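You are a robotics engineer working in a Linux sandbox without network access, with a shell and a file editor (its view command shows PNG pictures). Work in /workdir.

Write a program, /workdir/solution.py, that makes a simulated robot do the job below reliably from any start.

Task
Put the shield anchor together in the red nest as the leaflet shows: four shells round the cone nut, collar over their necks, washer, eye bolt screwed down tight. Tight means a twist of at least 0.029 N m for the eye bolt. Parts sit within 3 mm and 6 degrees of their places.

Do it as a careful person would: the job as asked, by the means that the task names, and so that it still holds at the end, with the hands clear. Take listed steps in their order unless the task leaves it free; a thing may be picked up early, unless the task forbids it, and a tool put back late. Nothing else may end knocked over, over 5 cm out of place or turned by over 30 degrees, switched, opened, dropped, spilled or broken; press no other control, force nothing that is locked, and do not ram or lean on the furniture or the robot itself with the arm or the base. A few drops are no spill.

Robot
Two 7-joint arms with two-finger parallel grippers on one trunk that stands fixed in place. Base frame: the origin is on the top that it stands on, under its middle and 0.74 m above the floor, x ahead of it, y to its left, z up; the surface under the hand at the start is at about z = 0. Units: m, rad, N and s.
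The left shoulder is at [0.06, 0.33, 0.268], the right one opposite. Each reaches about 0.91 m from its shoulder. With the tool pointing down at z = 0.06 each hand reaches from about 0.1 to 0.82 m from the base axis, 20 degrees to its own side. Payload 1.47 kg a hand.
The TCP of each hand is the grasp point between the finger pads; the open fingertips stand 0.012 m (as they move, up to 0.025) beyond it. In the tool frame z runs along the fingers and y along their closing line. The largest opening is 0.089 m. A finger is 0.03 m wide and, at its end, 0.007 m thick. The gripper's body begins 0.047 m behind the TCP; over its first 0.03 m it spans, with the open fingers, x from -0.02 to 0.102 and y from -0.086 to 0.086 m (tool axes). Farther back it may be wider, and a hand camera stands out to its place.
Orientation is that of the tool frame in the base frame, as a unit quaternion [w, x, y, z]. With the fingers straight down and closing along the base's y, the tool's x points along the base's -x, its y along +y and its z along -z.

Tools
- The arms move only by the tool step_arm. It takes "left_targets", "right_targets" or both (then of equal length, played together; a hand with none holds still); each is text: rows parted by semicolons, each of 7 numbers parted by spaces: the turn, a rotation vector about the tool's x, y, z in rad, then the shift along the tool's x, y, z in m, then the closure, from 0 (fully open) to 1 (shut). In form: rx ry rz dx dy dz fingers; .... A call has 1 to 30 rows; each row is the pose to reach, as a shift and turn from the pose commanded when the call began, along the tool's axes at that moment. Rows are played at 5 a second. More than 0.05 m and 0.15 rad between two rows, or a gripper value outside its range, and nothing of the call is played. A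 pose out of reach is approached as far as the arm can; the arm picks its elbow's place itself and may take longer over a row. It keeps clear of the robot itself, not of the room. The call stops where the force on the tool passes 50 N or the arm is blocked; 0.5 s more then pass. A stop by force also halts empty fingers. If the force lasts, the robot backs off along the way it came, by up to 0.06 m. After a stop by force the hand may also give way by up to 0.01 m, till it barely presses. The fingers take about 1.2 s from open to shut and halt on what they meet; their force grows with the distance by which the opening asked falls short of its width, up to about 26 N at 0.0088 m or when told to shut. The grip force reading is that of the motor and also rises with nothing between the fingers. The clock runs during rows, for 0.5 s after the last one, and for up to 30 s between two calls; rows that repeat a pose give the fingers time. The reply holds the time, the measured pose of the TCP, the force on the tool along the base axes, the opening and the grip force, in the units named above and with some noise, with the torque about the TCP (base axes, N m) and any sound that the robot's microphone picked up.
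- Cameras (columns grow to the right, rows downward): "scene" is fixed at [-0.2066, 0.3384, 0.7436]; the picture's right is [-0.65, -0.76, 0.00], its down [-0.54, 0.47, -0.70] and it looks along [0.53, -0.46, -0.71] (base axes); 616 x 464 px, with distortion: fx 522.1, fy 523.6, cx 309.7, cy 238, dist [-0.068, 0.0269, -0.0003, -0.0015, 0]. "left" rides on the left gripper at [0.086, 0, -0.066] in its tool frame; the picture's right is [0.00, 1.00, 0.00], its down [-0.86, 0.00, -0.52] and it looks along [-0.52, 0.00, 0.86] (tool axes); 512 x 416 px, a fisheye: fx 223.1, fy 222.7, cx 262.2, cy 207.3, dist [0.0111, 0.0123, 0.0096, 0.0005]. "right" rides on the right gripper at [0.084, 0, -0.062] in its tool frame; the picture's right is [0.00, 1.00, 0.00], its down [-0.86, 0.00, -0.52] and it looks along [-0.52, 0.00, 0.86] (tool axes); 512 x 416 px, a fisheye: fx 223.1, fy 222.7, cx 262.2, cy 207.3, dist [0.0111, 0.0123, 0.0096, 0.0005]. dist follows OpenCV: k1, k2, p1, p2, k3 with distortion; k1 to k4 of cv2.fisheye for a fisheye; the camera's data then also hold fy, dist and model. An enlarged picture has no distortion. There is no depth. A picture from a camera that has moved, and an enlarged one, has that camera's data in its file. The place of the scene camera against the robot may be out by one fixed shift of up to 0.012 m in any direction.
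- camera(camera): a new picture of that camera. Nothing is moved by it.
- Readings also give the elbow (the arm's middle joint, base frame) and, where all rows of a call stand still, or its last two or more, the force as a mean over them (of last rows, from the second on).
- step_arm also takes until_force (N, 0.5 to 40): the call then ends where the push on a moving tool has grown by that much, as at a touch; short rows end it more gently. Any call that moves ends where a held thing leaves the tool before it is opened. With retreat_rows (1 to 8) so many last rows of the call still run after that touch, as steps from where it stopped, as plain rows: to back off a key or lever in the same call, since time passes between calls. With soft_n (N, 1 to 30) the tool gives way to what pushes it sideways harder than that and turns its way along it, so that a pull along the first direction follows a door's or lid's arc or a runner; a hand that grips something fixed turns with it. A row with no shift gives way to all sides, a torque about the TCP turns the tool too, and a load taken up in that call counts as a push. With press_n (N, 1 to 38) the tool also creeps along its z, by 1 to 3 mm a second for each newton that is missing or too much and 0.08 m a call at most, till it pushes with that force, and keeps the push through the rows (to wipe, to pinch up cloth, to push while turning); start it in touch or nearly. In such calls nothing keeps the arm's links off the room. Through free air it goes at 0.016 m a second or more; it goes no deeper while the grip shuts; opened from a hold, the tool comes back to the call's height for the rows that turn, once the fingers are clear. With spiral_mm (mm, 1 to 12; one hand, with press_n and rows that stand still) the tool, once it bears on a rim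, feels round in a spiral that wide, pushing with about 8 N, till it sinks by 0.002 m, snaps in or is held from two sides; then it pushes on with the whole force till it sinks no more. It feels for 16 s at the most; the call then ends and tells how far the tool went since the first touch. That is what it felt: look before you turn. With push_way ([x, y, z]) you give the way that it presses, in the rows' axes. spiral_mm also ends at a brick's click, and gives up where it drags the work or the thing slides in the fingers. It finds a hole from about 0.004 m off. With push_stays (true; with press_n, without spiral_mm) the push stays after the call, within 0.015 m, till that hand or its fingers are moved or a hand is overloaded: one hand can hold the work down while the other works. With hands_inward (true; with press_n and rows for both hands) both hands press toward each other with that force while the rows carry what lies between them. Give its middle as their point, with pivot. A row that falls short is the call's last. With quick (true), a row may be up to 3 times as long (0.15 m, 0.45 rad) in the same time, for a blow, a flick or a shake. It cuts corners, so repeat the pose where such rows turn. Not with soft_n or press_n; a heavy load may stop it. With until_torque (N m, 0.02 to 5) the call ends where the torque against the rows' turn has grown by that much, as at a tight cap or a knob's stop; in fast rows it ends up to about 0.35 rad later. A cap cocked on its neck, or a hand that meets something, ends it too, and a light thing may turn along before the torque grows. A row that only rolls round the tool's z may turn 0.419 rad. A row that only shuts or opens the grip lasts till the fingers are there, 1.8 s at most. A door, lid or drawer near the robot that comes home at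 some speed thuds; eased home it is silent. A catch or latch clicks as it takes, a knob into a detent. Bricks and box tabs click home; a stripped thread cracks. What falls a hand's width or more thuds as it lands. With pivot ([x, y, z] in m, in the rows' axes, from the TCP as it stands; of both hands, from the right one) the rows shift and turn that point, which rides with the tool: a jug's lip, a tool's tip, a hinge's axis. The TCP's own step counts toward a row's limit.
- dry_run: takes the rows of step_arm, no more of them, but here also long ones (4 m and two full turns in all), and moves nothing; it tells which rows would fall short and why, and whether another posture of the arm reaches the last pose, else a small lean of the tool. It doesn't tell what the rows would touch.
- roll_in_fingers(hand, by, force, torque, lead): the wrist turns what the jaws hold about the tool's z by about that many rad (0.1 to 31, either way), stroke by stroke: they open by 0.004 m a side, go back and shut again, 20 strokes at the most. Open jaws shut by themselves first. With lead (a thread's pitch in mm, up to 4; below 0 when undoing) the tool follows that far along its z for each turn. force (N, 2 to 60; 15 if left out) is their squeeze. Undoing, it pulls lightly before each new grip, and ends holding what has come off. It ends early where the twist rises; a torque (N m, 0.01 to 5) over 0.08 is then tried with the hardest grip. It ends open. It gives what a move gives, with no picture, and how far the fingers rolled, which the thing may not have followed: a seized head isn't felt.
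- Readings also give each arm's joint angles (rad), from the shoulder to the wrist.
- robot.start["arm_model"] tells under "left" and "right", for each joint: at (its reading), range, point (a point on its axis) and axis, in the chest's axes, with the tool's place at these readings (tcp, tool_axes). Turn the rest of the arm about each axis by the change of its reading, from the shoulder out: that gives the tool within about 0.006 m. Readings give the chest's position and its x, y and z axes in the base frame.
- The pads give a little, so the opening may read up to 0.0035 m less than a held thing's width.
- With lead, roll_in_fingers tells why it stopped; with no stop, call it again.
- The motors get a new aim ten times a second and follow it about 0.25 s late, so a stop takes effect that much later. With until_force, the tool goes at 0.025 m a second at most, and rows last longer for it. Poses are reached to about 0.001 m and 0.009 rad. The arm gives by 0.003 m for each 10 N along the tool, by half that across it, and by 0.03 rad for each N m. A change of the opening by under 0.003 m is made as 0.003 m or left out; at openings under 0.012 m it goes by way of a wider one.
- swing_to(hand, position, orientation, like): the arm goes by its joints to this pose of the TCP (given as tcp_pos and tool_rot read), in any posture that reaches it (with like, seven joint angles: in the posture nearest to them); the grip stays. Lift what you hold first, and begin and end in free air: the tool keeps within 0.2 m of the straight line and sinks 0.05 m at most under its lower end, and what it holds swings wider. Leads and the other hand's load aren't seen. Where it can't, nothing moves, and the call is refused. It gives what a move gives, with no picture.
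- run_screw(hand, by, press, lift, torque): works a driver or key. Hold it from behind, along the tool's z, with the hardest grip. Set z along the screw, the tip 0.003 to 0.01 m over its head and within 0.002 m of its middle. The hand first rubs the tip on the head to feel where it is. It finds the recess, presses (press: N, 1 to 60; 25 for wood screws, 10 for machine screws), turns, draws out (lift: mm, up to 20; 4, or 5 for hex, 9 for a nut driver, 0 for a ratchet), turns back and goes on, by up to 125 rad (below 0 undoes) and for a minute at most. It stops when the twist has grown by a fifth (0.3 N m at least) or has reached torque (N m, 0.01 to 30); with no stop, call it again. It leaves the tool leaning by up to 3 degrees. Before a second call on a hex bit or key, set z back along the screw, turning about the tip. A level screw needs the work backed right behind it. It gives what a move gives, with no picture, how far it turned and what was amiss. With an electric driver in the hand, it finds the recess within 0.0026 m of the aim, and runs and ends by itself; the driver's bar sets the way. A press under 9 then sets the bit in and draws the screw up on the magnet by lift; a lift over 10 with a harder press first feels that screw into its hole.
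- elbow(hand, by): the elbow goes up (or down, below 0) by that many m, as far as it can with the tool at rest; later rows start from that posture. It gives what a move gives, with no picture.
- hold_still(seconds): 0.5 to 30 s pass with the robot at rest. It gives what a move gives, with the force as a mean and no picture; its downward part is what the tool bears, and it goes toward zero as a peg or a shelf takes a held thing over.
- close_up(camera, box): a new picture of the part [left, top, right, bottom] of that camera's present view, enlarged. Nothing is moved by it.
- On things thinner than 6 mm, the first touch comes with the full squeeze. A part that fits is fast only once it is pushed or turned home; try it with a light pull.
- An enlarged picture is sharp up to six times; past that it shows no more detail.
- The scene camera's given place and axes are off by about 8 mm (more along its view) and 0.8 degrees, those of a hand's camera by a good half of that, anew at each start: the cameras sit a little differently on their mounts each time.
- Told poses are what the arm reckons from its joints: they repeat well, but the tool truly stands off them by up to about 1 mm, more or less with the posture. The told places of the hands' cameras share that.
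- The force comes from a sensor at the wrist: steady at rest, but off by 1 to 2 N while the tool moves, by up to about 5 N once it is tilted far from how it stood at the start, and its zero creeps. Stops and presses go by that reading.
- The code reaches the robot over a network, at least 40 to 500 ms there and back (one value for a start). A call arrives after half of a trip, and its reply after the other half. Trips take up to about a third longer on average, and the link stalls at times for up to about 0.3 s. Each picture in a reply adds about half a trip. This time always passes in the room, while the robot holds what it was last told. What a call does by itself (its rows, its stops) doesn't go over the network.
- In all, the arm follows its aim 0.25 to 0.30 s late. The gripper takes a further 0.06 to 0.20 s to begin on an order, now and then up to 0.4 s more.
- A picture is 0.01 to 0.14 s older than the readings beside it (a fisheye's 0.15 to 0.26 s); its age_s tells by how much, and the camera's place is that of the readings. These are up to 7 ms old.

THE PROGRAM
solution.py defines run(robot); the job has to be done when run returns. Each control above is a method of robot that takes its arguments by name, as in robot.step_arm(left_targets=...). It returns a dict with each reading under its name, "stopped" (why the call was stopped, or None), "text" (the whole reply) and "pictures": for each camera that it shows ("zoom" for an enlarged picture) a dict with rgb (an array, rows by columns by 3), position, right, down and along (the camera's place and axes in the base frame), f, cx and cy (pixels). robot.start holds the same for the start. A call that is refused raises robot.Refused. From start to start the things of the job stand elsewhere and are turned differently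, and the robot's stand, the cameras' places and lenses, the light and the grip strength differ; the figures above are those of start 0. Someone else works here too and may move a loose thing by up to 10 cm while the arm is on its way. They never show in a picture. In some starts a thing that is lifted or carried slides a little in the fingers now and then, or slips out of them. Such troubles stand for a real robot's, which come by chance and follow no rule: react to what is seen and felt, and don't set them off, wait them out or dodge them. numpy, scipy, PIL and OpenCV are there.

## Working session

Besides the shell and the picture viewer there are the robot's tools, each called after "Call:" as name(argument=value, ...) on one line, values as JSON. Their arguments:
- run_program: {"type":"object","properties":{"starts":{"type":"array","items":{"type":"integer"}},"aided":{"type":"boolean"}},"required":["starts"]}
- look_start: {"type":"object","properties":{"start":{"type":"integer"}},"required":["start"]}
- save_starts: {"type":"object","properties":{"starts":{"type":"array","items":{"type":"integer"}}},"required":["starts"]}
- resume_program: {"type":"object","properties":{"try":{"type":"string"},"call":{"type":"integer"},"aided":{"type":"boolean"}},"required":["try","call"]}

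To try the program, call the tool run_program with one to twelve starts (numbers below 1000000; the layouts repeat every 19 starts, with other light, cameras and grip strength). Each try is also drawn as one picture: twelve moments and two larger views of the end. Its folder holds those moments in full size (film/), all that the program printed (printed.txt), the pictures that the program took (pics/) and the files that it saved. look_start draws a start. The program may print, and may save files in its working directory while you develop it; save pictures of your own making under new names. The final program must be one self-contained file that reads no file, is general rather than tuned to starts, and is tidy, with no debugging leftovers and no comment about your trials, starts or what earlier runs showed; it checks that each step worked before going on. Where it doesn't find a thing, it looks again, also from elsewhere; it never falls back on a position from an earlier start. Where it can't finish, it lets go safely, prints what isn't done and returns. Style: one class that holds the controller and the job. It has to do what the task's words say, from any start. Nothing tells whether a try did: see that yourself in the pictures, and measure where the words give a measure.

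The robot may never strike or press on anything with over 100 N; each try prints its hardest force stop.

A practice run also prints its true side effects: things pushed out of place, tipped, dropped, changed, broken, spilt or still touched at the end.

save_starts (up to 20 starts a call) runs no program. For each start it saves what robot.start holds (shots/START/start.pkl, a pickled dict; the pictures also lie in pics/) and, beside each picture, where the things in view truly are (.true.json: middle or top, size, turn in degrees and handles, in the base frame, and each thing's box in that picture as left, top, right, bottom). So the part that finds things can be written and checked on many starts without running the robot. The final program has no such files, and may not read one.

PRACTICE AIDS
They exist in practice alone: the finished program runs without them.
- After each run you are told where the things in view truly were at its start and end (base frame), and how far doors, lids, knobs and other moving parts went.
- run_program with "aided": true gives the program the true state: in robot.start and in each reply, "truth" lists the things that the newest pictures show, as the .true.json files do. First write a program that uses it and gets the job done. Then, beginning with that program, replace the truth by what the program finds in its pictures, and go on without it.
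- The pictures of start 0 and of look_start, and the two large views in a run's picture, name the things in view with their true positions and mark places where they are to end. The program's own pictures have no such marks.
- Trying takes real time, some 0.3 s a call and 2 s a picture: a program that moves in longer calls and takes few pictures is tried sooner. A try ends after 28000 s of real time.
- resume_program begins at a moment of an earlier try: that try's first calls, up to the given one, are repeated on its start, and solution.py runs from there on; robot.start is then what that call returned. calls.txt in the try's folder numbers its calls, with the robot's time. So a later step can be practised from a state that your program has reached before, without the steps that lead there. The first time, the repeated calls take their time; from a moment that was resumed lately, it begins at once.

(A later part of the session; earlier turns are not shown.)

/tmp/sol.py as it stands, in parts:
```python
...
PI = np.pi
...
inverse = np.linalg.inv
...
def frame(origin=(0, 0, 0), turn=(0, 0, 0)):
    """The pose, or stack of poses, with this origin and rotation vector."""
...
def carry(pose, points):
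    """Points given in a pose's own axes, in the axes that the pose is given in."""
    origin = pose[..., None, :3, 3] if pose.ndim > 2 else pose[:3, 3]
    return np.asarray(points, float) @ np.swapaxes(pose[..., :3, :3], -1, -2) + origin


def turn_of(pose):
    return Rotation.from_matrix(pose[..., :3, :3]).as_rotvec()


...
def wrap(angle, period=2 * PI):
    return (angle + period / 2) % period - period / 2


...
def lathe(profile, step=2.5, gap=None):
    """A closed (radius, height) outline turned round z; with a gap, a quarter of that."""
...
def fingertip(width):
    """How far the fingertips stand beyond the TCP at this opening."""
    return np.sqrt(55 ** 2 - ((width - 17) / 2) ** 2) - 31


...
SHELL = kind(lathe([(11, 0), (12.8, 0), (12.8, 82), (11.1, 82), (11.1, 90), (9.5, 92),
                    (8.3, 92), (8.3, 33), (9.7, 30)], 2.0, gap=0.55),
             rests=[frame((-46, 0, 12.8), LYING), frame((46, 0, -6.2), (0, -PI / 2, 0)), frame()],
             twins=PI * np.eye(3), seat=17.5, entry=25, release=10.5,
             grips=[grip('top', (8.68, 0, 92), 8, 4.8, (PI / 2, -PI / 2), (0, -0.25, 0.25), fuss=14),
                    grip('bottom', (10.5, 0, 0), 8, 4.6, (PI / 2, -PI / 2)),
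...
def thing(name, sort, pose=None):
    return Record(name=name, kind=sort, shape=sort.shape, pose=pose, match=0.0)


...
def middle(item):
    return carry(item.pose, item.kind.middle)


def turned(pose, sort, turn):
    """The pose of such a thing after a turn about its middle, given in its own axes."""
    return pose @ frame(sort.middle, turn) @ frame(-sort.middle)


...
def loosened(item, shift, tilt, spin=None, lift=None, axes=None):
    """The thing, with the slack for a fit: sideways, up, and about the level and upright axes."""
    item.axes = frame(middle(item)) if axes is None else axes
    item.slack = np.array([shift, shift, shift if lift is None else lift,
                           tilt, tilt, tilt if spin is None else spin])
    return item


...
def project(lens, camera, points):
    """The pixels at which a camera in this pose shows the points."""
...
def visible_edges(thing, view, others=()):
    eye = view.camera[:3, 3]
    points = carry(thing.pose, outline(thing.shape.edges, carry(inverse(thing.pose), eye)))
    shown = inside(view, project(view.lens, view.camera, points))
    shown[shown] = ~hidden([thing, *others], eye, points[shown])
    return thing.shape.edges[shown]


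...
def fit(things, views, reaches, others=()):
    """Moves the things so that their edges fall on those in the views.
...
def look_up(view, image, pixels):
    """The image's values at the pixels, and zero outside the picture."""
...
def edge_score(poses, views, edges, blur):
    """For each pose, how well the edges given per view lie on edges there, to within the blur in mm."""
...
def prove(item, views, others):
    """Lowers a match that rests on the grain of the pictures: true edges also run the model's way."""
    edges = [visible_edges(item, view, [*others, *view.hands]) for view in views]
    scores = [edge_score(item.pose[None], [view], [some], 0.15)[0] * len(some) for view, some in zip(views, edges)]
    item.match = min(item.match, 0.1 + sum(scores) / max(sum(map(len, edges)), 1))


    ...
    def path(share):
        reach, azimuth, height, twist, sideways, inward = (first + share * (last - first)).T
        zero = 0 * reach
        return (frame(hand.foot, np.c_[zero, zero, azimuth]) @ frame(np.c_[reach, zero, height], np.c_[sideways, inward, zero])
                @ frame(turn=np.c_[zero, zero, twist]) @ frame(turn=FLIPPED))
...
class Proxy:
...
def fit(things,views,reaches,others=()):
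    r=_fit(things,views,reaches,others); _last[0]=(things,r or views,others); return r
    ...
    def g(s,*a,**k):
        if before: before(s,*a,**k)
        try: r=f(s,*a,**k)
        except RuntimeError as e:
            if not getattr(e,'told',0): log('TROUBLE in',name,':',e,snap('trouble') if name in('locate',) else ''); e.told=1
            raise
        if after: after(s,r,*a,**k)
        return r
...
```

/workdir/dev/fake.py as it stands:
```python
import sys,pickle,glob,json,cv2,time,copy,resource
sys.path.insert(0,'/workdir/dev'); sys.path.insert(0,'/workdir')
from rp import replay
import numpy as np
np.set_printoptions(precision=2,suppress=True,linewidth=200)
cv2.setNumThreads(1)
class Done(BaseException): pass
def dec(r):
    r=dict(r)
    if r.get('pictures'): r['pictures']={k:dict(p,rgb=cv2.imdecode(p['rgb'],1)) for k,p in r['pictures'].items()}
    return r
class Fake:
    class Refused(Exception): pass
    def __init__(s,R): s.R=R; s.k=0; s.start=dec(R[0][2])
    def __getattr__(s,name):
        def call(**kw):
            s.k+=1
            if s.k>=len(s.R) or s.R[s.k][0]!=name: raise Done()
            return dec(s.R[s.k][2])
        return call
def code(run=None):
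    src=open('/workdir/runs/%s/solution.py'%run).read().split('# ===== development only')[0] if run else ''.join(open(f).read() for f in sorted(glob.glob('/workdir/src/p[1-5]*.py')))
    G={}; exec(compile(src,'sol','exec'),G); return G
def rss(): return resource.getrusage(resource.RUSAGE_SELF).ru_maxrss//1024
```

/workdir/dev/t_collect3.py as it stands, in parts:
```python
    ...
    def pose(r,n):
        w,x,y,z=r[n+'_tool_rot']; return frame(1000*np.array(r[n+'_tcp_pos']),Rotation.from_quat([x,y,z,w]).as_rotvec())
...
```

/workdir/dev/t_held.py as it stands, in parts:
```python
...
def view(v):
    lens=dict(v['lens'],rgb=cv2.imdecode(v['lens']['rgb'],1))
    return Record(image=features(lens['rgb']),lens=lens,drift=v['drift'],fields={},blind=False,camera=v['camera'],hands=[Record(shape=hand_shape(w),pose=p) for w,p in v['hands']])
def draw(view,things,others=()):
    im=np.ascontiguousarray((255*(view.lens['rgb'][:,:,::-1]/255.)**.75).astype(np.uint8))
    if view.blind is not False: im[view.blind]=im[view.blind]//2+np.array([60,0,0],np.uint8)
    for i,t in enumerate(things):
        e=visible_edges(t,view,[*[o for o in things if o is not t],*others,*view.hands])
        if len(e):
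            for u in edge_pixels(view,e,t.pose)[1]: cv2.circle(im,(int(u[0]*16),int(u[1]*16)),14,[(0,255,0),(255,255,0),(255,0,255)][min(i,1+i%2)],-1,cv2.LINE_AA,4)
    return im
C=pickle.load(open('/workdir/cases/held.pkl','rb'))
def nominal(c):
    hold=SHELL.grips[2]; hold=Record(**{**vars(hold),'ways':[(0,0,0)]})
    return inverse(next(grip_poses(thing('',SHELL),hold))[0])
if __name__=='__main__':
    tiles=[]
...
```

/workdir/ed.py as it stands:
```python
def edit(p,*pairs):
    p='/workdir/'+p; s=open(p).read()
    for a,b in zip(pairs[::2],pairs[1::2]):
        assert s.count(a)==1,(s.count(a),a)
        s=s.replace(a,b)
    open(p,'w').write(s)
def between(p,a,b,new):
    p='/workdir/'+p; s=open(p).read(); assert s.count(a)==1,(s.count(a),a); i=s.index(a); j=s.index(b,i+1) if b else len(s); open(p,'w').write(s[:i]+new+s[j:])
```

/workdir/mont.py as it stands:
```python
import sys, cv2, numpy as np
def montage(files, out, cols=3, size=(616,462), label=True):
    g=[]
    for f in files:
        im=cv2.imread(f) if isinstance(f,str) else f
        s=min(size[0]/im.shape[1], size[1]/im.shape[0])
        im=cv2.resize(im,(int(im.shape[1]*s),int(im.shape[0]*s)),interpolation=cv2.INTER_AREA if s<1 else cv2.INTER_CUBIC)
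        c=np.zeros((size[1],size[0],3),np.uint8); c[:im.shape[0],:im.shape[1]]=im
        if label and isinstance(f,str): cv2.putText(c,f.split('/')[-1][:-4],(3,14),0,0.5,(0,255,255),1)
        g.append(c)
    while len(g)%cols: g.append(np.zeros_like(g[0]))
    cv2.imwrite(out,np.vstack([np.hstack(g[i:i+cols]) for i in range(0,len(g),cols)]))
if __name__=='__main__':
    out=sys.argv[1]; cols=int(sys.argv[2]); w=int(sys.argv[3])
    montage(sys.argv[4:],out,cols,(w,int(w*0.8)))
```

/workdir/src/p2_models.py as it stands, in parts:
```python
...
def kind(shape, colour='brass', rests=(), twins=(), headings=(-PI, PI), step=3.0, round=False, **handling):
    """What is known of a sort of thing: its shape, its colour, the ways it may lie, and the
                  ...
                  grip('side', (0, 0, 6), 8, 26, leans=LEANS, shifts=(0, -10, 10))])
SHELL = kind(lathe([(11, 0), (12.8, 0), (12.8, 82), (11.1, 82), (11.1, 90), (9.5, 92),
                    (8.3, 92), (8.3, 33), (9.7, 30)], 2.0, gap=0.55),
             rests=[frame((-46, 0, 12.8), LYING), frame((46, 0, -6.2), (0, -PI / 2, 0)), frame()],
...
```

View /workdir/v/a.png

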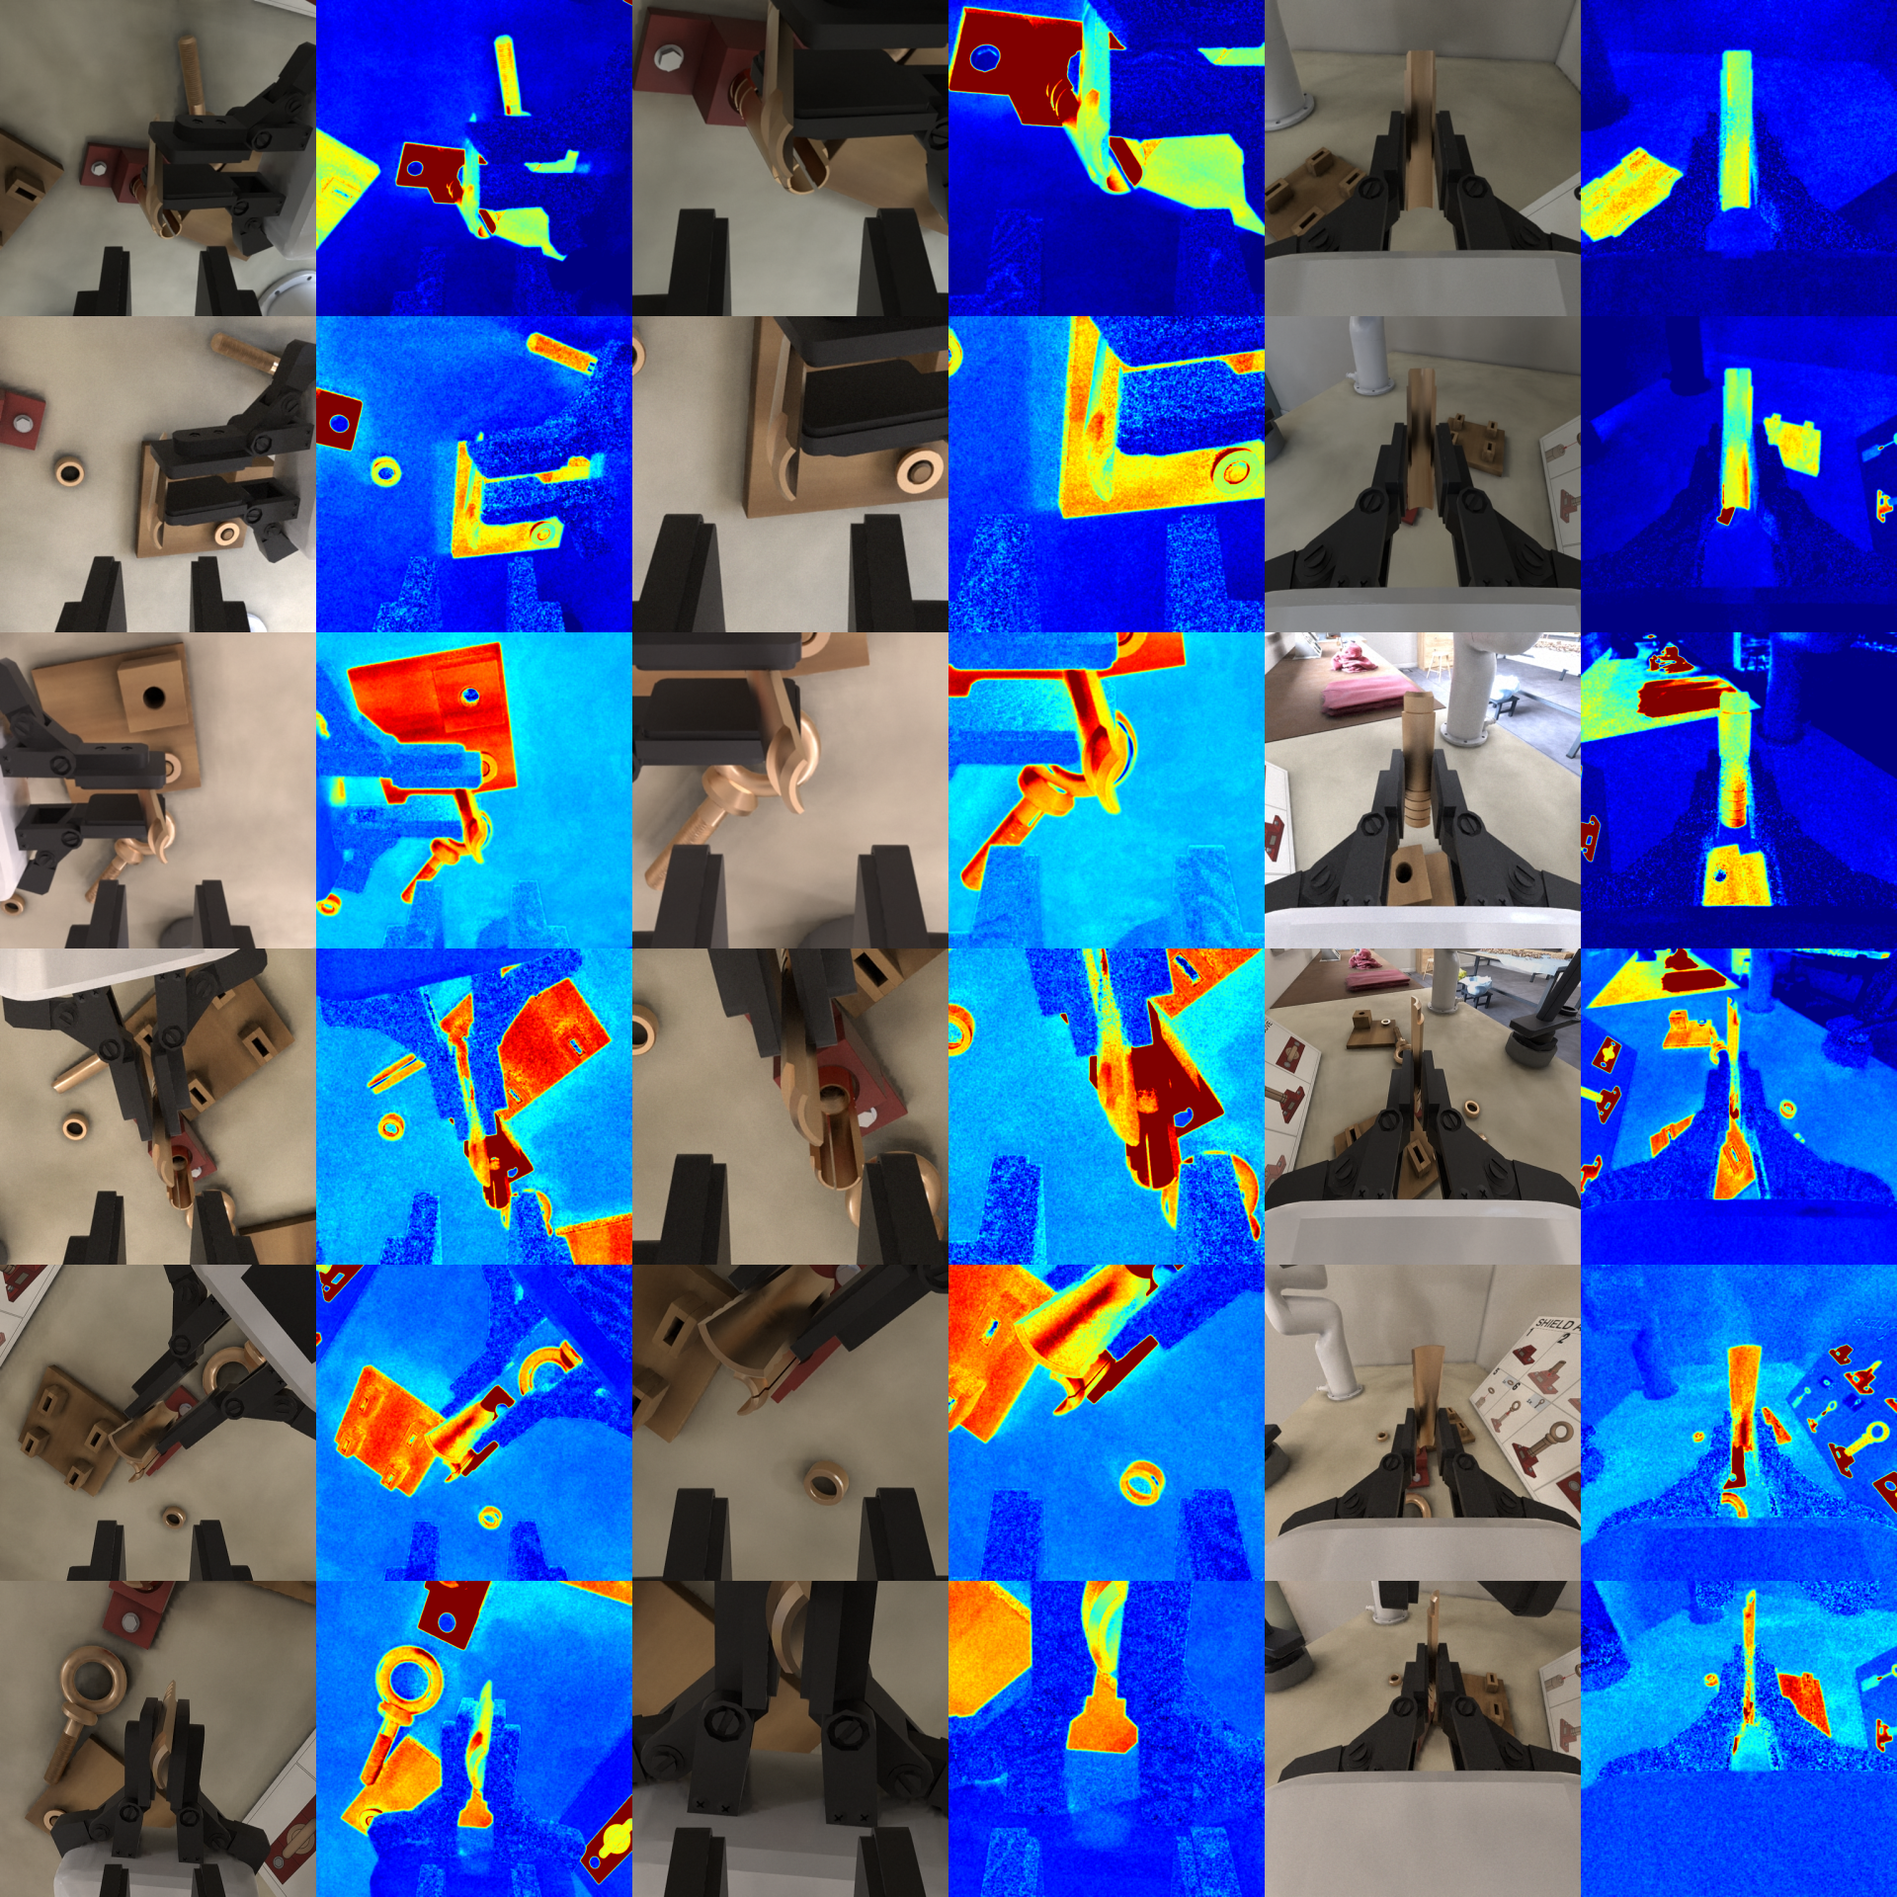

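```bash
cd /workdir; cat > dev/t_held2.py <<'E'
from t_held import *
def only_brass(view):
    redness=cv2.GaussianBlur(view.image[...,1],(0,0),1.5)
    brass=(redness>np.percentile(redness,25)+0.16).astype(np.uint8)
    return Record(**{**vars(view),'fields':{},'blind':cv2.dilate(brass,np.ones((5,5)))==0})
def telling(edges,count,random):
    lengthwise=abs(edges[:,5])>0.7
    return np.vstack([random.choice(edges[g],count//2) for g in (lengthwise,~lengthwise) if g.any()])
def clarity(item,views,others):
    tot=[]
    E=[visible_edges(item,v,[*others,*v.hands]) for v in views]
    for lw in (True,False):
        e=[x[(abs(x[:,5])>.7)==lw] for x in E]
        tot.append(sum(edge_score(item.pose[None],[v],[x],.2)[0]*len(x) for v,x in zip(views,e))/max(1,sum(map(len,e))))
    return tot
def search_hand(sort,pose,hold,width,views,verbose=False):
    random=np.random.default_rng(0); views=[only_brass(v) for v in views]
    skin=random.choice(sort.shape.surface,80); count=12000
    def centred(holds):
        y=carry(holds,skin)[...,1]; holds[:,1,3]-=(y.max(1)+y.min(1))/2
        return holds[abs(np.ptp(y,axis=1)-width-1)<2]
    pivot=frame((0,0,fingertip(width)-6))
    out=[]
    for flip in (0,PI):
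        rolls=frame(sort.middle,(flip,0,0))@frame(turn=random.uniform(-PI,PI,(count,1))*(0,0,1))@frame(-sort.middle)
        holds=pivot@frame(random.normal(0,(7,0,5),(count,3)),random.normal(0,(0,.25,0),(count,3)))@inverse(pivot)@hold@rolls
        edges=[telling(sort.shape.edges,60,random)]*len(views)
        for blur,keep in ((2,150),(1.3,60),(.9,30),(.6,30),(.4,20)):
            holds=centred(holds)
            parents=holds[np.argsort(-edge_score(pose@holds,views,edges,blur))[:keep]]
            pivots=frame(np.repeat(carry(parents,sort.middle[None])[:,0],20,0)); n=len(pivots)
            change=frame(random.normal(0,blur,(n,3)),random.normal(0,np.array([5,1,.1])*blur/sort.size,(n,3)))
            holds=np.concatenate([parents,pivots@change@inverse(pivots)@np.repeat(parents,20,0)])
        t=loosened(thing('',sort,pose@parents[0]),1,.03,.1)
        v=fit([t],views,(1.5,1,.7)); m=t.match; prove(t,v,[]); t.c=clarity(t,v,[]); t.v=v; t.m=m; out.append(t)
    return out
if __name__=='__main__':
    tiles=[]
    for i,c in enumerate(C):
        if sys.argv[1:] and str(i) not in sys.argv[1:]: continue
        views=[view(v) for v in c['views']]; w,pose=c['giver']; t0=time.time()
        out=search_hand(SHELL,pose,nominal(c),w,views); s=''
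        for t in out:
            h=inverse(pose)@t.pose; s+='| mid%s pitch%4.0f roll%4.0f m%.2f/%.2f c%.2f %.2f '%(carry(h,SHELL.middle).round(),np.degrees(np.arcsin(h[2,2])),np.degrees(np.arctan2(h[1,0],h[2,0])),t.m,t.match,*t.c)
        print(i,c['run'][2:],c['k0'],s,'%.1fs'%(time.time()-t0),flush=True)
        b=max(out,key=lambda t:sum(t.c)); tiles+=[draw(v,[b]) for v in b.v]
    if sys.argv[1:]: montage(tiles,'/workdir/v/a.png',6,(320,320))
E
cd dev; python t_held2.py
```

```text
0 6_start0 294 | mid[-0. -1. 22.] pitch  20 roll 173 m0.66/0.66 c0.83 0.20 | mid[-1. -0. 25.] pitch -18 roll -10 m0.46/0.46 c0.55 0.23  2.7s
1 6_start0 294 | mid[ 1.  1. 22.] pitch  20 roll -11 m0.73/0.73 c0.79 0.66 | mid[-7.  0. 23.] pitch -19 roll -12 m0.44/0.44 c0.57 0.23  2.8s
2 6_start3 363 | mid[-5.  0. 30.] pitch  16 roll-178 m0.53/0.53 c0.59 0.13 | mid[-0.  1. 35.] pitch -14 roll   6 m0.47/0.47 c0.63 -0.01  2.5s
3 6_start3 363 | mid[ 1.  0. 24.] pitch  19 roll   1 m0.79/0.79 c0.83 0.62 | mid[-8. -1. 25.] pitch -17 roll 146 m0.68/0.68 c0.87 0.28  2.8s
4 6_start7 415 | mid[ 7. -0. 15.] pitch   8 roll-178 m0.86/0.86 c0.82 0.81 | mid[ 8. -0. 12.] pitch  -9 roll 167 m0.44/0.44 c0.45 0.36  3.1s
5 6_start7 415 | mid[ 8. -0. 15.] pitch   8 roll-178 m0.87/0.87 c0.91 0.87 | mid[ 1. -0. 15.] pitch  -8 roll 170 m0.52/0.52 c0.52 0.38  3.3s
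6 7_start5 241 | mid[-0. -1.  9.] pitch  -1 roll -80 m0.55/0.52 c0.53 0.15 | mid[-12.  -0.  21.] pitch  15 roll -79 m0.65/0.49 c0.50 0.12  2.9s
7 7_start5 241 | mid[ 3.  0. 25.] pitch  -1 roll  81 m0.55/0.55 c0.52 0.62 | mid[-1.  0. 15.] pitch  12 roll -93 m0.62/0.51 c0.48 0.23  3.4s
8 7_start5 501 | mid[19. -0. 15.] pitch  -9 roll -17 m0.53/0.53 c0.68 0.28 | mid[ 3.  1. 16.] pitch  10 roll 159 m0.62/0.62 c0.81 0.03  2.7s
9 7_start5 501 | mid[ 6. -0. 26.] pitch  -9 roll 141 m0.36/0.36 c0.47 0.05 | mid[ 5.  0. 22.] pitch  10 roll 133 m0.49/0.43 c0.40 0.18  2.6s
10 7_start5 501 | mid[19.  0. 16.] pitch  -7 roll   9 m0.54/0.49 c0.44 0.25 | mid[ 7. -1. 16.] pitch  16 roll-148 m0.52/0.50 c0.56 0.07  2.7s
11 7_start5 501 | mid[19. -0. 15.] pitch  -6 roll   4 m0.47/0.45 c0.39 0.29 | mid[10.  0. 12.] pitch  12 roll  22 m0.46/0.46 c0.54 0.02  2.9s
12 7_start5 501 | mid[20.  0. 19.] pitch -12 roll -23 m0.51/0.51 c0.62 0.19 | mid[ 7. -1. 19.] pitch   9 roll 163 m0.55/0.55 c0.80 -0.02  3.0s
13 7_start5 501 | mid[21.  1. 19.] pitch -14 roll -26 m0.57/0.57 c0.60 0.14 | mid[ 8.  1. 21.] pitch  12 roll 153 m0.58/0.58 c0.71 0.05  3.1s
14 7_start5 501 | mid[13.  0. 21.] pitch  -4 roll -25 m0.36/0.36 c0.46 0.16 | mid[ 1. -1. 21.] pitch   3 roll -19 m0.38/0.38 c0.43 0.05  3.0s
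15 7_start5 705 | mid[ 4.  1. 17.] pitch  -1 roll 112 m0.46/0.37 c0.41 0.11 | mid[6. 1. 6.] pitch  12 roll  70 m0.48/0.37 c0.33 0.15  2.9s
16 7_start5 705 | mid[-10.  -0.   6.] pitch -14 roll  85 m0.52/0.52 c0.59 0.18 | mid[-1.  1.  4.] pitch   6 roll  77 m0.63/0.56 c0.63 0.14  3.1s
17 7_start5 705 | mid[ 5.  0. 20.] pitch -18 roll  96 m0.50/0.45 c0.51 0.18 | mid[6. 1. 8.] pitch  10 roll  70 m0.55/0.40 c0.40 0.14  3.5s
18 7_start5 705 | mid[-7. -0.  6.] pitch   2 roll-102 m0.39/0.39 c0.41 0.33 | mid[10. -0. 18.] pitch  -2 roll -87 m0.47/0.47 c0.48 0.36  3.0s
19 7_start5 705 | mid[-10.  -0.   8.] pitch  -5 roll -90 m0.54/0.54 c0.56 0.21 | mid[14. -0. 10.] pitch -13 roll -94 m0.52/0.51 c0.50 0.17  3.1s
20 7_start5 705 | mid[-3. -1. 14.] pitch  -1 roll -82 m0.48/0.48 c0.46 0.33 | mid[15. -1. 13.] pitch -12 roll -84 m0.48/0.48 c0.59 0.22  3.0s
21 7_start5 705 | mid[ 6. -2.  8.] pitch  12 roll -85 m0.48/0.48 c0.48 0.33 | mid[5. 1. 5.] pitch -25 roll  73 m0.47/0.47 c0.49 0.14  2.7s
```

```bash
cd /workdir; python - <<'E'
import sys; sys.path.insert(0,'dev')
from t_held import *
v=[view(x) for x in C[4]['views']][2]
im=v.lens['rgb'][...,::-1]; print(im.shape, v.lens['f'])
sys.argv=['x']
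from t_held2 import *
c=C[5]; views=[view(v) for v in c['views']]; w,pose=c['giver']
t=search_hand(SHELL,pose,nominal(c),w,views)[0]; v=t.v[2]; v.blind=False
im=np.ascontiguousarray(v.lens['rgb'][...,::-1]); S=4
big=cv2.resize(im,None,fx=S,fy=S,interpolation=cv2.INTER_CUBIC)
for z in range(0,32,2):
    p=project(v.lens,v.camera,carry(t.pose,[[12.8,0,z]]))[0]; cv2.circle(big,(int((p[0]+.5)*S),int((p[1]+.5)*S)),2 if z%10 else 4,(0,255,0),-1)
p=project(v.lens,v.camera,carry(t.pose,[[12.8,0,15]]))[0]*S
cv2.imwrite('v/a.png',cv2.resize(big[int(p[1])-200:int(p[1])+200,int(p[0])-200:int(p[0])+200],None,fx=2,fy=2))
zs=np.arange(0,34,.25); prof=np.mean([look_up(v,v.image,project(v.lens,v.camera,carry(t.pose,np.c_[0*zs+12.8*np.cos(a),0*zs+12.8*np.sin(a),zs])))[:,0] for a in np.linspace(-.3,.3,9)],0)
print([(z,round(float(p),2)) for z,p,a,b in zip(zs[2:],prof[2:],prof,prof[4:]) if p<a-.02 and p<b-.02])
E
```

```text
(512, 512, 3) 292.3
[(np.float64(7.75), 4.51), (np.float64(15.5), 4.52), (np.float64(15.75), 4.5), (np.float64(23.75), 4.53), (np.float64(24.0), 4.51), (np.float64(32.0), 4.4)]
```

View /workdir/v/a.png

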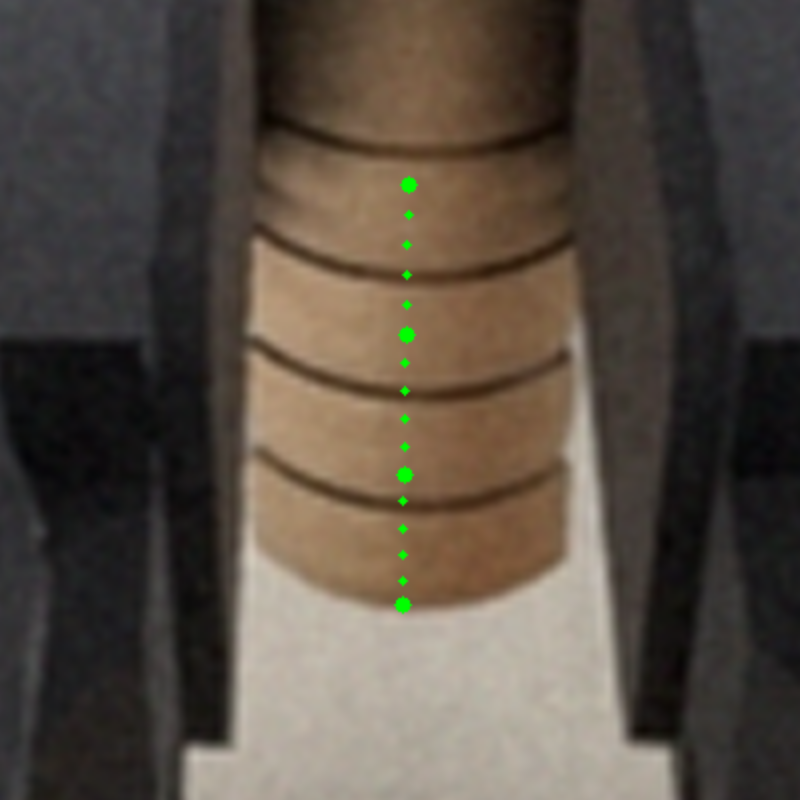

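```bash
cd /workdir; python - <<'E'
from ed import *
edit('src/p2_models.py','''SHELL = kind(lathe([(11, 0), (12.8, 0), (12.8, 82), (11.1, 82), (11.1, 90), (9.5, 92),
                    (8.3, 92), (8.3, 33), (9.7, 30)], 2.0, gap=0.55),''','''SHELL = kind(lathe([(11, 0), *[(12.8, rib) for rib in (0, 8, 16, 24, 32)], (12.8, 82), (11.1, 82), (11.1, 90),
                    (9.5, 92), (8.3, 92), (8.3, 33), (9.7, 30)], 2.0, gap=0.55),''')
E
cat > dev/t_held3.py <<'E'
from t_held2 import *
def brass_in(view):
    redness=cv2.GaussianBlur(view.image[...,1],(0,0),1.5)
    return (redness>np.percentile(redness,25)+0.16).astype(np.uint8)
def search_hand(sort,pose,hold,width,views):
    random=np.random.default_rng(0); own=views[-1]; own_map=brass_in(own); views=[only_brass(v) for v in views]
    skin=random.choice(sort.shape.surface,80); count=100000
    def centred(holds):
        y=carry(holds,skin)[...,1]; holds[:,1,3]-=(y.max(1)+y.min(1))/2
        return holds[abs(np.ptp(y,axis=1)-width-1)<2]
    pivot=frame((0,0,fingertip(width)-6))
    out=[]
    for flip in (0,PI):
        rolls=centred(hold@frame(sort.middle,(flip,0,0))@frame(turn=np.arange(-PI,PI,.02)[:,None]*(0,0,1))@frame(-sort.middle))
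        holds=pivot@frame(random.normal(0,(8,0,5),(count,3)),random.normal(0,(0,.25,0),(count,3)))@inverse(pivot)@random.choice(rolls,count)
        cover=look_up(own,own_map,project(own.lens,own.camera,carry(pose@holds,sort.body[:12]))).mean(1)
        holds=holds[np.argsort(-cover)[:20000]]
        edges=[telling(sort.shape.edges,60,random)]*len(views)
        for blur,keep in ((1.5,200),(1.1,100),(.8,50),(.6,30),(.6,20)):
            holds=centred(holds)
            parents=holds[np.argsort(-edge_score(pose@holds,views,edges,blur))[:keep]]
            pivots=frame(np.repeat(carry(parents,sort.middle[None])[:,0],20,0)); n=len(pivots)
            change=frame(random.normal(0,blur,(n,3)),random.normal(0,np.array([5,1,.1])*blur/sort.size,(n,3)))
            holds=np.concatenate([parents,pivots@change@inverse(pivots)@np.repeat(parents,20,0)])
        t=loosened(thing('',sort,pose@parents[0]),1,.03,.1)
        v=fit([t],views,(2,1.5,1,.7)); m=t.match; prove(t,v,[]); t.c=clarity(t,v,[]); t.v=v; t.m=m; out.append(t)
    return out
def report(search_hand):
    tiles=[]
    for i,c in enumerate(C):
        if sys.argv[1:] and str(i) not in sys.argv[1:]: continue
        views=[view(v) for v in c['views']]; w,pose=c['giver']; t0=time.time()
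        out=search_hand(SHELL,pose,nominal(c),w,views); s=''
        for t in out:
            h=inverse(pose)@t.pose; s+='| mid%s pitch%4.0f roll%4.0f m%.2f/%.2f c%.2f %.2f '%(carry(h,SHELL.middle).round(),np.degrees(np.arcsin(h[2,2])),np.degrees(np.arctan2(h[1,0],h[2,0])),t.m,t.match,*t.c)
        b=max(out,key=lambda t:sum(t.c)); tiles+=[draw(v,[b]) for v in b.v]
        print(i,c['run'][2:],c['k0'],s,'%.1fs'%(time.time()-t0),b.v[-1].camera[:3,3]-views[-1].camera[:3,3],flush=True)
    if sys.argv[1:]: montage(tiles,'/workdir/v/a.png',6,(320,320))
if __name__=='__main__': report(search_hand)
E
cd dev; python t_held3.py
```

```text
0 6_start0 294 | mid[ 6.  2. 25.] pitch  20 roll -11 m0.68/0.68 c0.79 0.30 | mid[-1. -2. 25.] pitch -20 roll  -6 m0.57/0.57 c0.66 0.17  6.9s [ 0.91  0.17 -0.69]
1 6_start0 294 | mid[ 2.  1. 24.] pitch  21 roll -32 m0.53/0.53 c0.64 0.21 | mid[-6.  0. 20.] pitch -20 roll -31 m0.48/0.48 c0.58 0.42  6.5s [-0.59  0.42 -0.68]
2 6_start3 363 | mid[ 6.  1. 31.] pitch  17 roll  16 m0.39/0.39 c0.51 0.25 | mid[ 8. -0. 32.] pitch -16 roll -12 m0.44/0.44 c0.54 0.32  6.0s [-0.99  2.26  1.22]
3 6_start3 363 | mid[-1.  1. 30.] pitch  14 roll -11 m0.36/0.36 c0.53 0.22 | mid[-12.   1.  28.] pitch -14 roll  22 m0.42/0.42 c0.45 0.30  6.2s [-0.05  1.67 -1.82]
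4 6_start7 415 | mid[ 7. -0. 15.] pitch   8 roll-178 m0.85/0.85 c0.81 0.74 | mid[ 1. -1. 15.] pitch  -8 roll-170 m0.48/0.45 c0.57 0.19  8.0s [-0.44  0.17  0.59]
5 6_start7 415 | mid[-9. -0. 18.] pitch   1 roll 165 m0.43/0.43 c0.57 0.27 | mid[ 5.  0. 20.] pitch  -3 roll 177 m0.49/0.49 c0.63 0.32  7.4s [ 0.24  1.32 -1.18]
6 7_start5 241 | mid[ 6. -1. 15.] pitch   3 roll  85 m0.60/0.50 c0.41 0.42 | mid[-0.  0. 25.] pitch   1 roll 100 m0.42/0.40 c0.33 0.28  7.0s [ 1.08 -0.63 -0.64]
7 7_start5 241 | mid[ 3.  1. 27.] pitch  -4 roll  79 m0.53/0.53 c0.52 0.58 | mid[ 5.  0. 10.] pitch  13 roll 105 m0.55/0.40 c0.47 0.11  7.1s [ 0.74  0.49 -0.24]
8 7_start5 501 | mid[17.  1. 16.] pitch  -9 roll -17 m0.54/0.54 c0.67 0.24 | mid[11.  0. 14.] pitch   8 roll -15 m0.52/0.51 c0.61 0.10  6.4s [ 0.09 -1.21 -0.04]
9 7_start5 501 | mid[-14.   0.  16.] pitch -23 roll   1 m0.63/0.62 c0.68 -0.04 | mid[11. -0. 25.] pitch -11 roll-137 m0.36/0.29 c0.39 0.02  6.6s [-0.42 -1.72  0.68]
10 7_start5 501 | mid[21. -1. 18.] pitch -10 roll  50 m0.46/0.41 c0.43 0.06 | mid[12. -1. 19.] pitch  11 roll-133 m0.44/0.37 c0.37 0.14  6.9s [-0.62  0.81  0.45]
11 7_start5 501 | mid[23.  0.  7.] pitch -11 roll-151 m0.46/0.39 c0.54 0.09 | mid[ 7. -1. 20.] pitch  12 roll-141 m0.46/0.36 c0.43 0.09  7.1s [ 1.2  -0.93 -0.43]
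12 7_start5 501 | mid[ 7. -0. 26.] pitch -14 roll -37 m0.42/0.42 c0.43 0.05 | mid[-4. -1. 22.] pitch   6 roll -28 m0.50/0.48 c0.50 -0.02  6.5s [-0.79 -0.66 -0.28]
13 7_start5 501 | mid[19.  0. 19.] pitch -11 roll -35 m0.47/0.47 c0.55 0.15 | mid[-8.  0. 26.] pitch   7 roll -22 m0.48/0.46 c0.49 -0.09  6.9s [-1.59  2.38 -0.68]
14 7_start5 501 | mid[23. -1. 21.] pitch  -4 roll -54 m0.25/0.25 c0.15 0.17 | mid[-8.  0. 23.] pitch  13 roll -22 m0.39/0.39 c0.42 0.12  6.2s [ 0.47 -0.48  1.22]
15 7_start5 705 | mid[11. -0.  8.] pitch   4 roll  91 m0.50/0.41 c0.38 0.19 | mid[-1. -0. 10.] pitch   6 roll  74 m0.59/0.45 c0.44 0.19  6.6s [ 0.18 -0.47 -0.14]
16 7_start5 705 | mid[11.  1. 11.] pitch  -3 roll  81 m0.51/0.49 c0.47 0.23 | mid[-2. -0. 10.] pitch   8 roll  77 m0.62/0.57 c0.65 0.24  7.4s [-0.08 -0.4  -1.04]
17 7_start5 705 | mid[9. 1. 7.] pitch  -7 roll  81 m0.58/0.56 c0.56 0.32 | mid[ 6. -0.  8.] pitch  -3 roll 101 m0.52/0.46 c0.50 0.26  6.6s [ 0.53 -1.95  0.29]
18 7_start5 705 | mid[10. -0.  5.] pitch   3 roll  83 m0.46/0.46 c0.53 0.24 | mid[ 1. -0. 13.] pitch  -8 roll  84 m0.51/0.51 c0.52 0.27  5.6s [-1.25  0.69 -0.79]
19 7_start5 705 | mid[13. -1. 10.] pitch  14 roll  87 m0.53/0.53 c0.64 0.23 | mid[ 6. -0. 11.] pitch -14 roll  79 m0.50/0.50 c0.55 0.27  5.7s [-1.3  -0.65  0.84]
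20 7_start5 705 | mid[18.  0. 17.] pitch  16 roll 103 m0.49/0.49 c0.58 0.23 | mid[12. -0. 18.] pitch  -8 roll  87 m0.55/0.47 c0.42 0.35  5.4s [-0.68 -0.36  0.93]
21 7_start5 705 | mid[ 7. -0.  7.] pitch  25 roll  85 m0.43/0.43 c0.54 0.25 | mid[ 5. -0.  8.] pitch -18 roll  78 m0.45/0.45 c0.54 0.30  6.1s [-1.43 -0.72  1.02]
```

```bash
cd /workdir/dev; cat > t_held4.py <<'E'
from t_held3 import *
for i,(mid,pitch,roll) in {0:([1,1,22],20,-11),2:([1,0,24],19,1),3:([1,0,24],19,1),5:([8,0,15],8,-178),7:([3,0,25],-1,81),6:([3,0,25],-1,81)}.items():
    c=C[i]; views=[view(v) for v in c['views']]; w,pose=c['giver']
    h=nominal(c); h=frame(mid,(0,-np.radians(pitch),0))@frame(turn=turn_of(h))@frame(turn=(0,0,1e-3))@frame(-SHELL.middle)
    h=min((turned(h,SHELL,(0,0,r)) for r in np.arange(-PI,PI,.02)),key=lambda q:abs(wrap(np.arctan2(q[1,0],q[2,0])-np.radians(roll))))
    t=loosened(thing('',SHELL,pose@h),1,.03,.1); vb=[only_brass(v) for v in views]
    v=fit([t],vb,(2,1.5,1,.7)); prove(t,v,[]); h=inverse(pose)@t.pose
    print(i,'mid',carry(h,SHELL.middle),'yaw %.1f'%np.degrees(h[1,2]),'m%.2f'%t.match,np.array(clarity(t,v,[])),'drift',(v[-1].camera[:3,3]-views[-1].camera[:3,3])@pose[:3,:3],'ext',np.ptp(carry(h,SHELL.shape.surface)[:,1]),w)
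    e=telling(SHELL.shape.edges,120,np.random.default_rng(0))
    for blur in (2,1.3,.6):
        print('   ',blur,np.array([edge_score(t.pose[None],[x],[e],blur)[0] for x in vb]),np.array([edge_score(t.pose[None],[x],[e],blur)[0] for x in v]),np.array([edge_score(t.pose[None],[x],[visible_edges(t,x,x.hands)],blur)[0] for x in v]))
E
python t_held4.py;  python t_held3.py 0 2 6 7 9 12 15 16 18 20 >/dev/null
```

```text
0 mid [ 1.18  1.31 22.95] yaw 0.5 m0.84 [0.9  0.62] drift [1.46 0.42 0.34] ext 17.722421064804394 16.8
    2 [1.11 1.21 0.47] [1.11 1.21 0.45] [1.23 1.91 1.1 ]
    1.3 [0.83 0.89 0.44] [0.83 0.89 0.42] [0.99 1.48 0.97]
    0.6 [0.49 0.55 0.36] [0.49 0.55 0.39] [0.78 1.04 0.84]
2 mid [ 1.5  -0.28 23.98] yaw -0.1 m0.78 [0.79 0.41] drift [ 0.48 -0.54  0.99] ext 17.40217175623271 17.2
    2 [0.84 0.88 0.49] [0.84 0.88 0.47] [1.22 1.74 1.13]
    1.3 [0.66 0.69 0.41] [0.66 0.69 0.41] [1.01 1.39 0.88]
    0.6 [0.43 0.49 0.26] [0.43 0.49 0.33] [0.8  1.02 0.63]
3 mid [ 1.   -0.03 23.86] yaw -0.1 m0.78 [0.83 0.61] drift [-1.79 -0.28  0.22] ext 17.474645763884688 17.2
    2 [0.88 0.87 0.45] [0.88 0.86 0.49] [1.28 1.56 1.17]
    1.3 [0.71 0.68 0.38] [0.71 0.67 0.44] [1.1  1.29 0.92]
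    0.6 [0.55 0.49 0.28] [0.55 0.49 0.37] [0.9  1.06 0.69]
5 mid [ 7.88 -0.69 14.53] yaw 0.0 m0.85 [0.89 0.77] drift [ 0.88 -0.04 -0.63] ext 17.331288479447068 16.8
    2 [0.61 0.68 0.37] [0.61 0.68 0.38] [1.35 1.83 0.81]
    1.3 [0.49 0.54 0.34] [0.49 0.54 0.34] [1.1  1.42 0.84]
    0.6 [0.39 0.43 0.28] [0.39 0.43 0.29] [0.85 1.03 0.82]
7 mid [ 4.49 -0.41 24.16] yaw -0.2 m0.70 [0.57 0.69] drift [-0.5  -1.21  0.48] ext 7.605706350755751 6.0
    2 [0.87 0.9  0.75] [0.87 0.9  0.84] [1.25 1.38 1.04]
    1.3 [0.56 0.71 0.56] [0.56 0.71 0.68] [1.02 1.14 0.84]
    0.6 [0.46 0.49 0.36] [0.46 0.49 0.53] [0.74 0.83 0.64]
6 mid [ 3.02 -0.95 23.4 ] yaw -0.3 m0.66 [0.57 0.65] drift [-1.59 -1.67 -0.12] ext 7.846059536016128 6.0
    2 [1.12 0.95 0.72] [1.12 0.95 0.86] [1.3  1.23 1.15]
    1.3 [0.92 0.78 0.5 ] [0.92 0.78 0.7 ] [1.09 1.03 0.92]
    0.6 [0.64 0.53 0.23] [0.64 0.53 0.54] [0.77 0.71 0.67]
```

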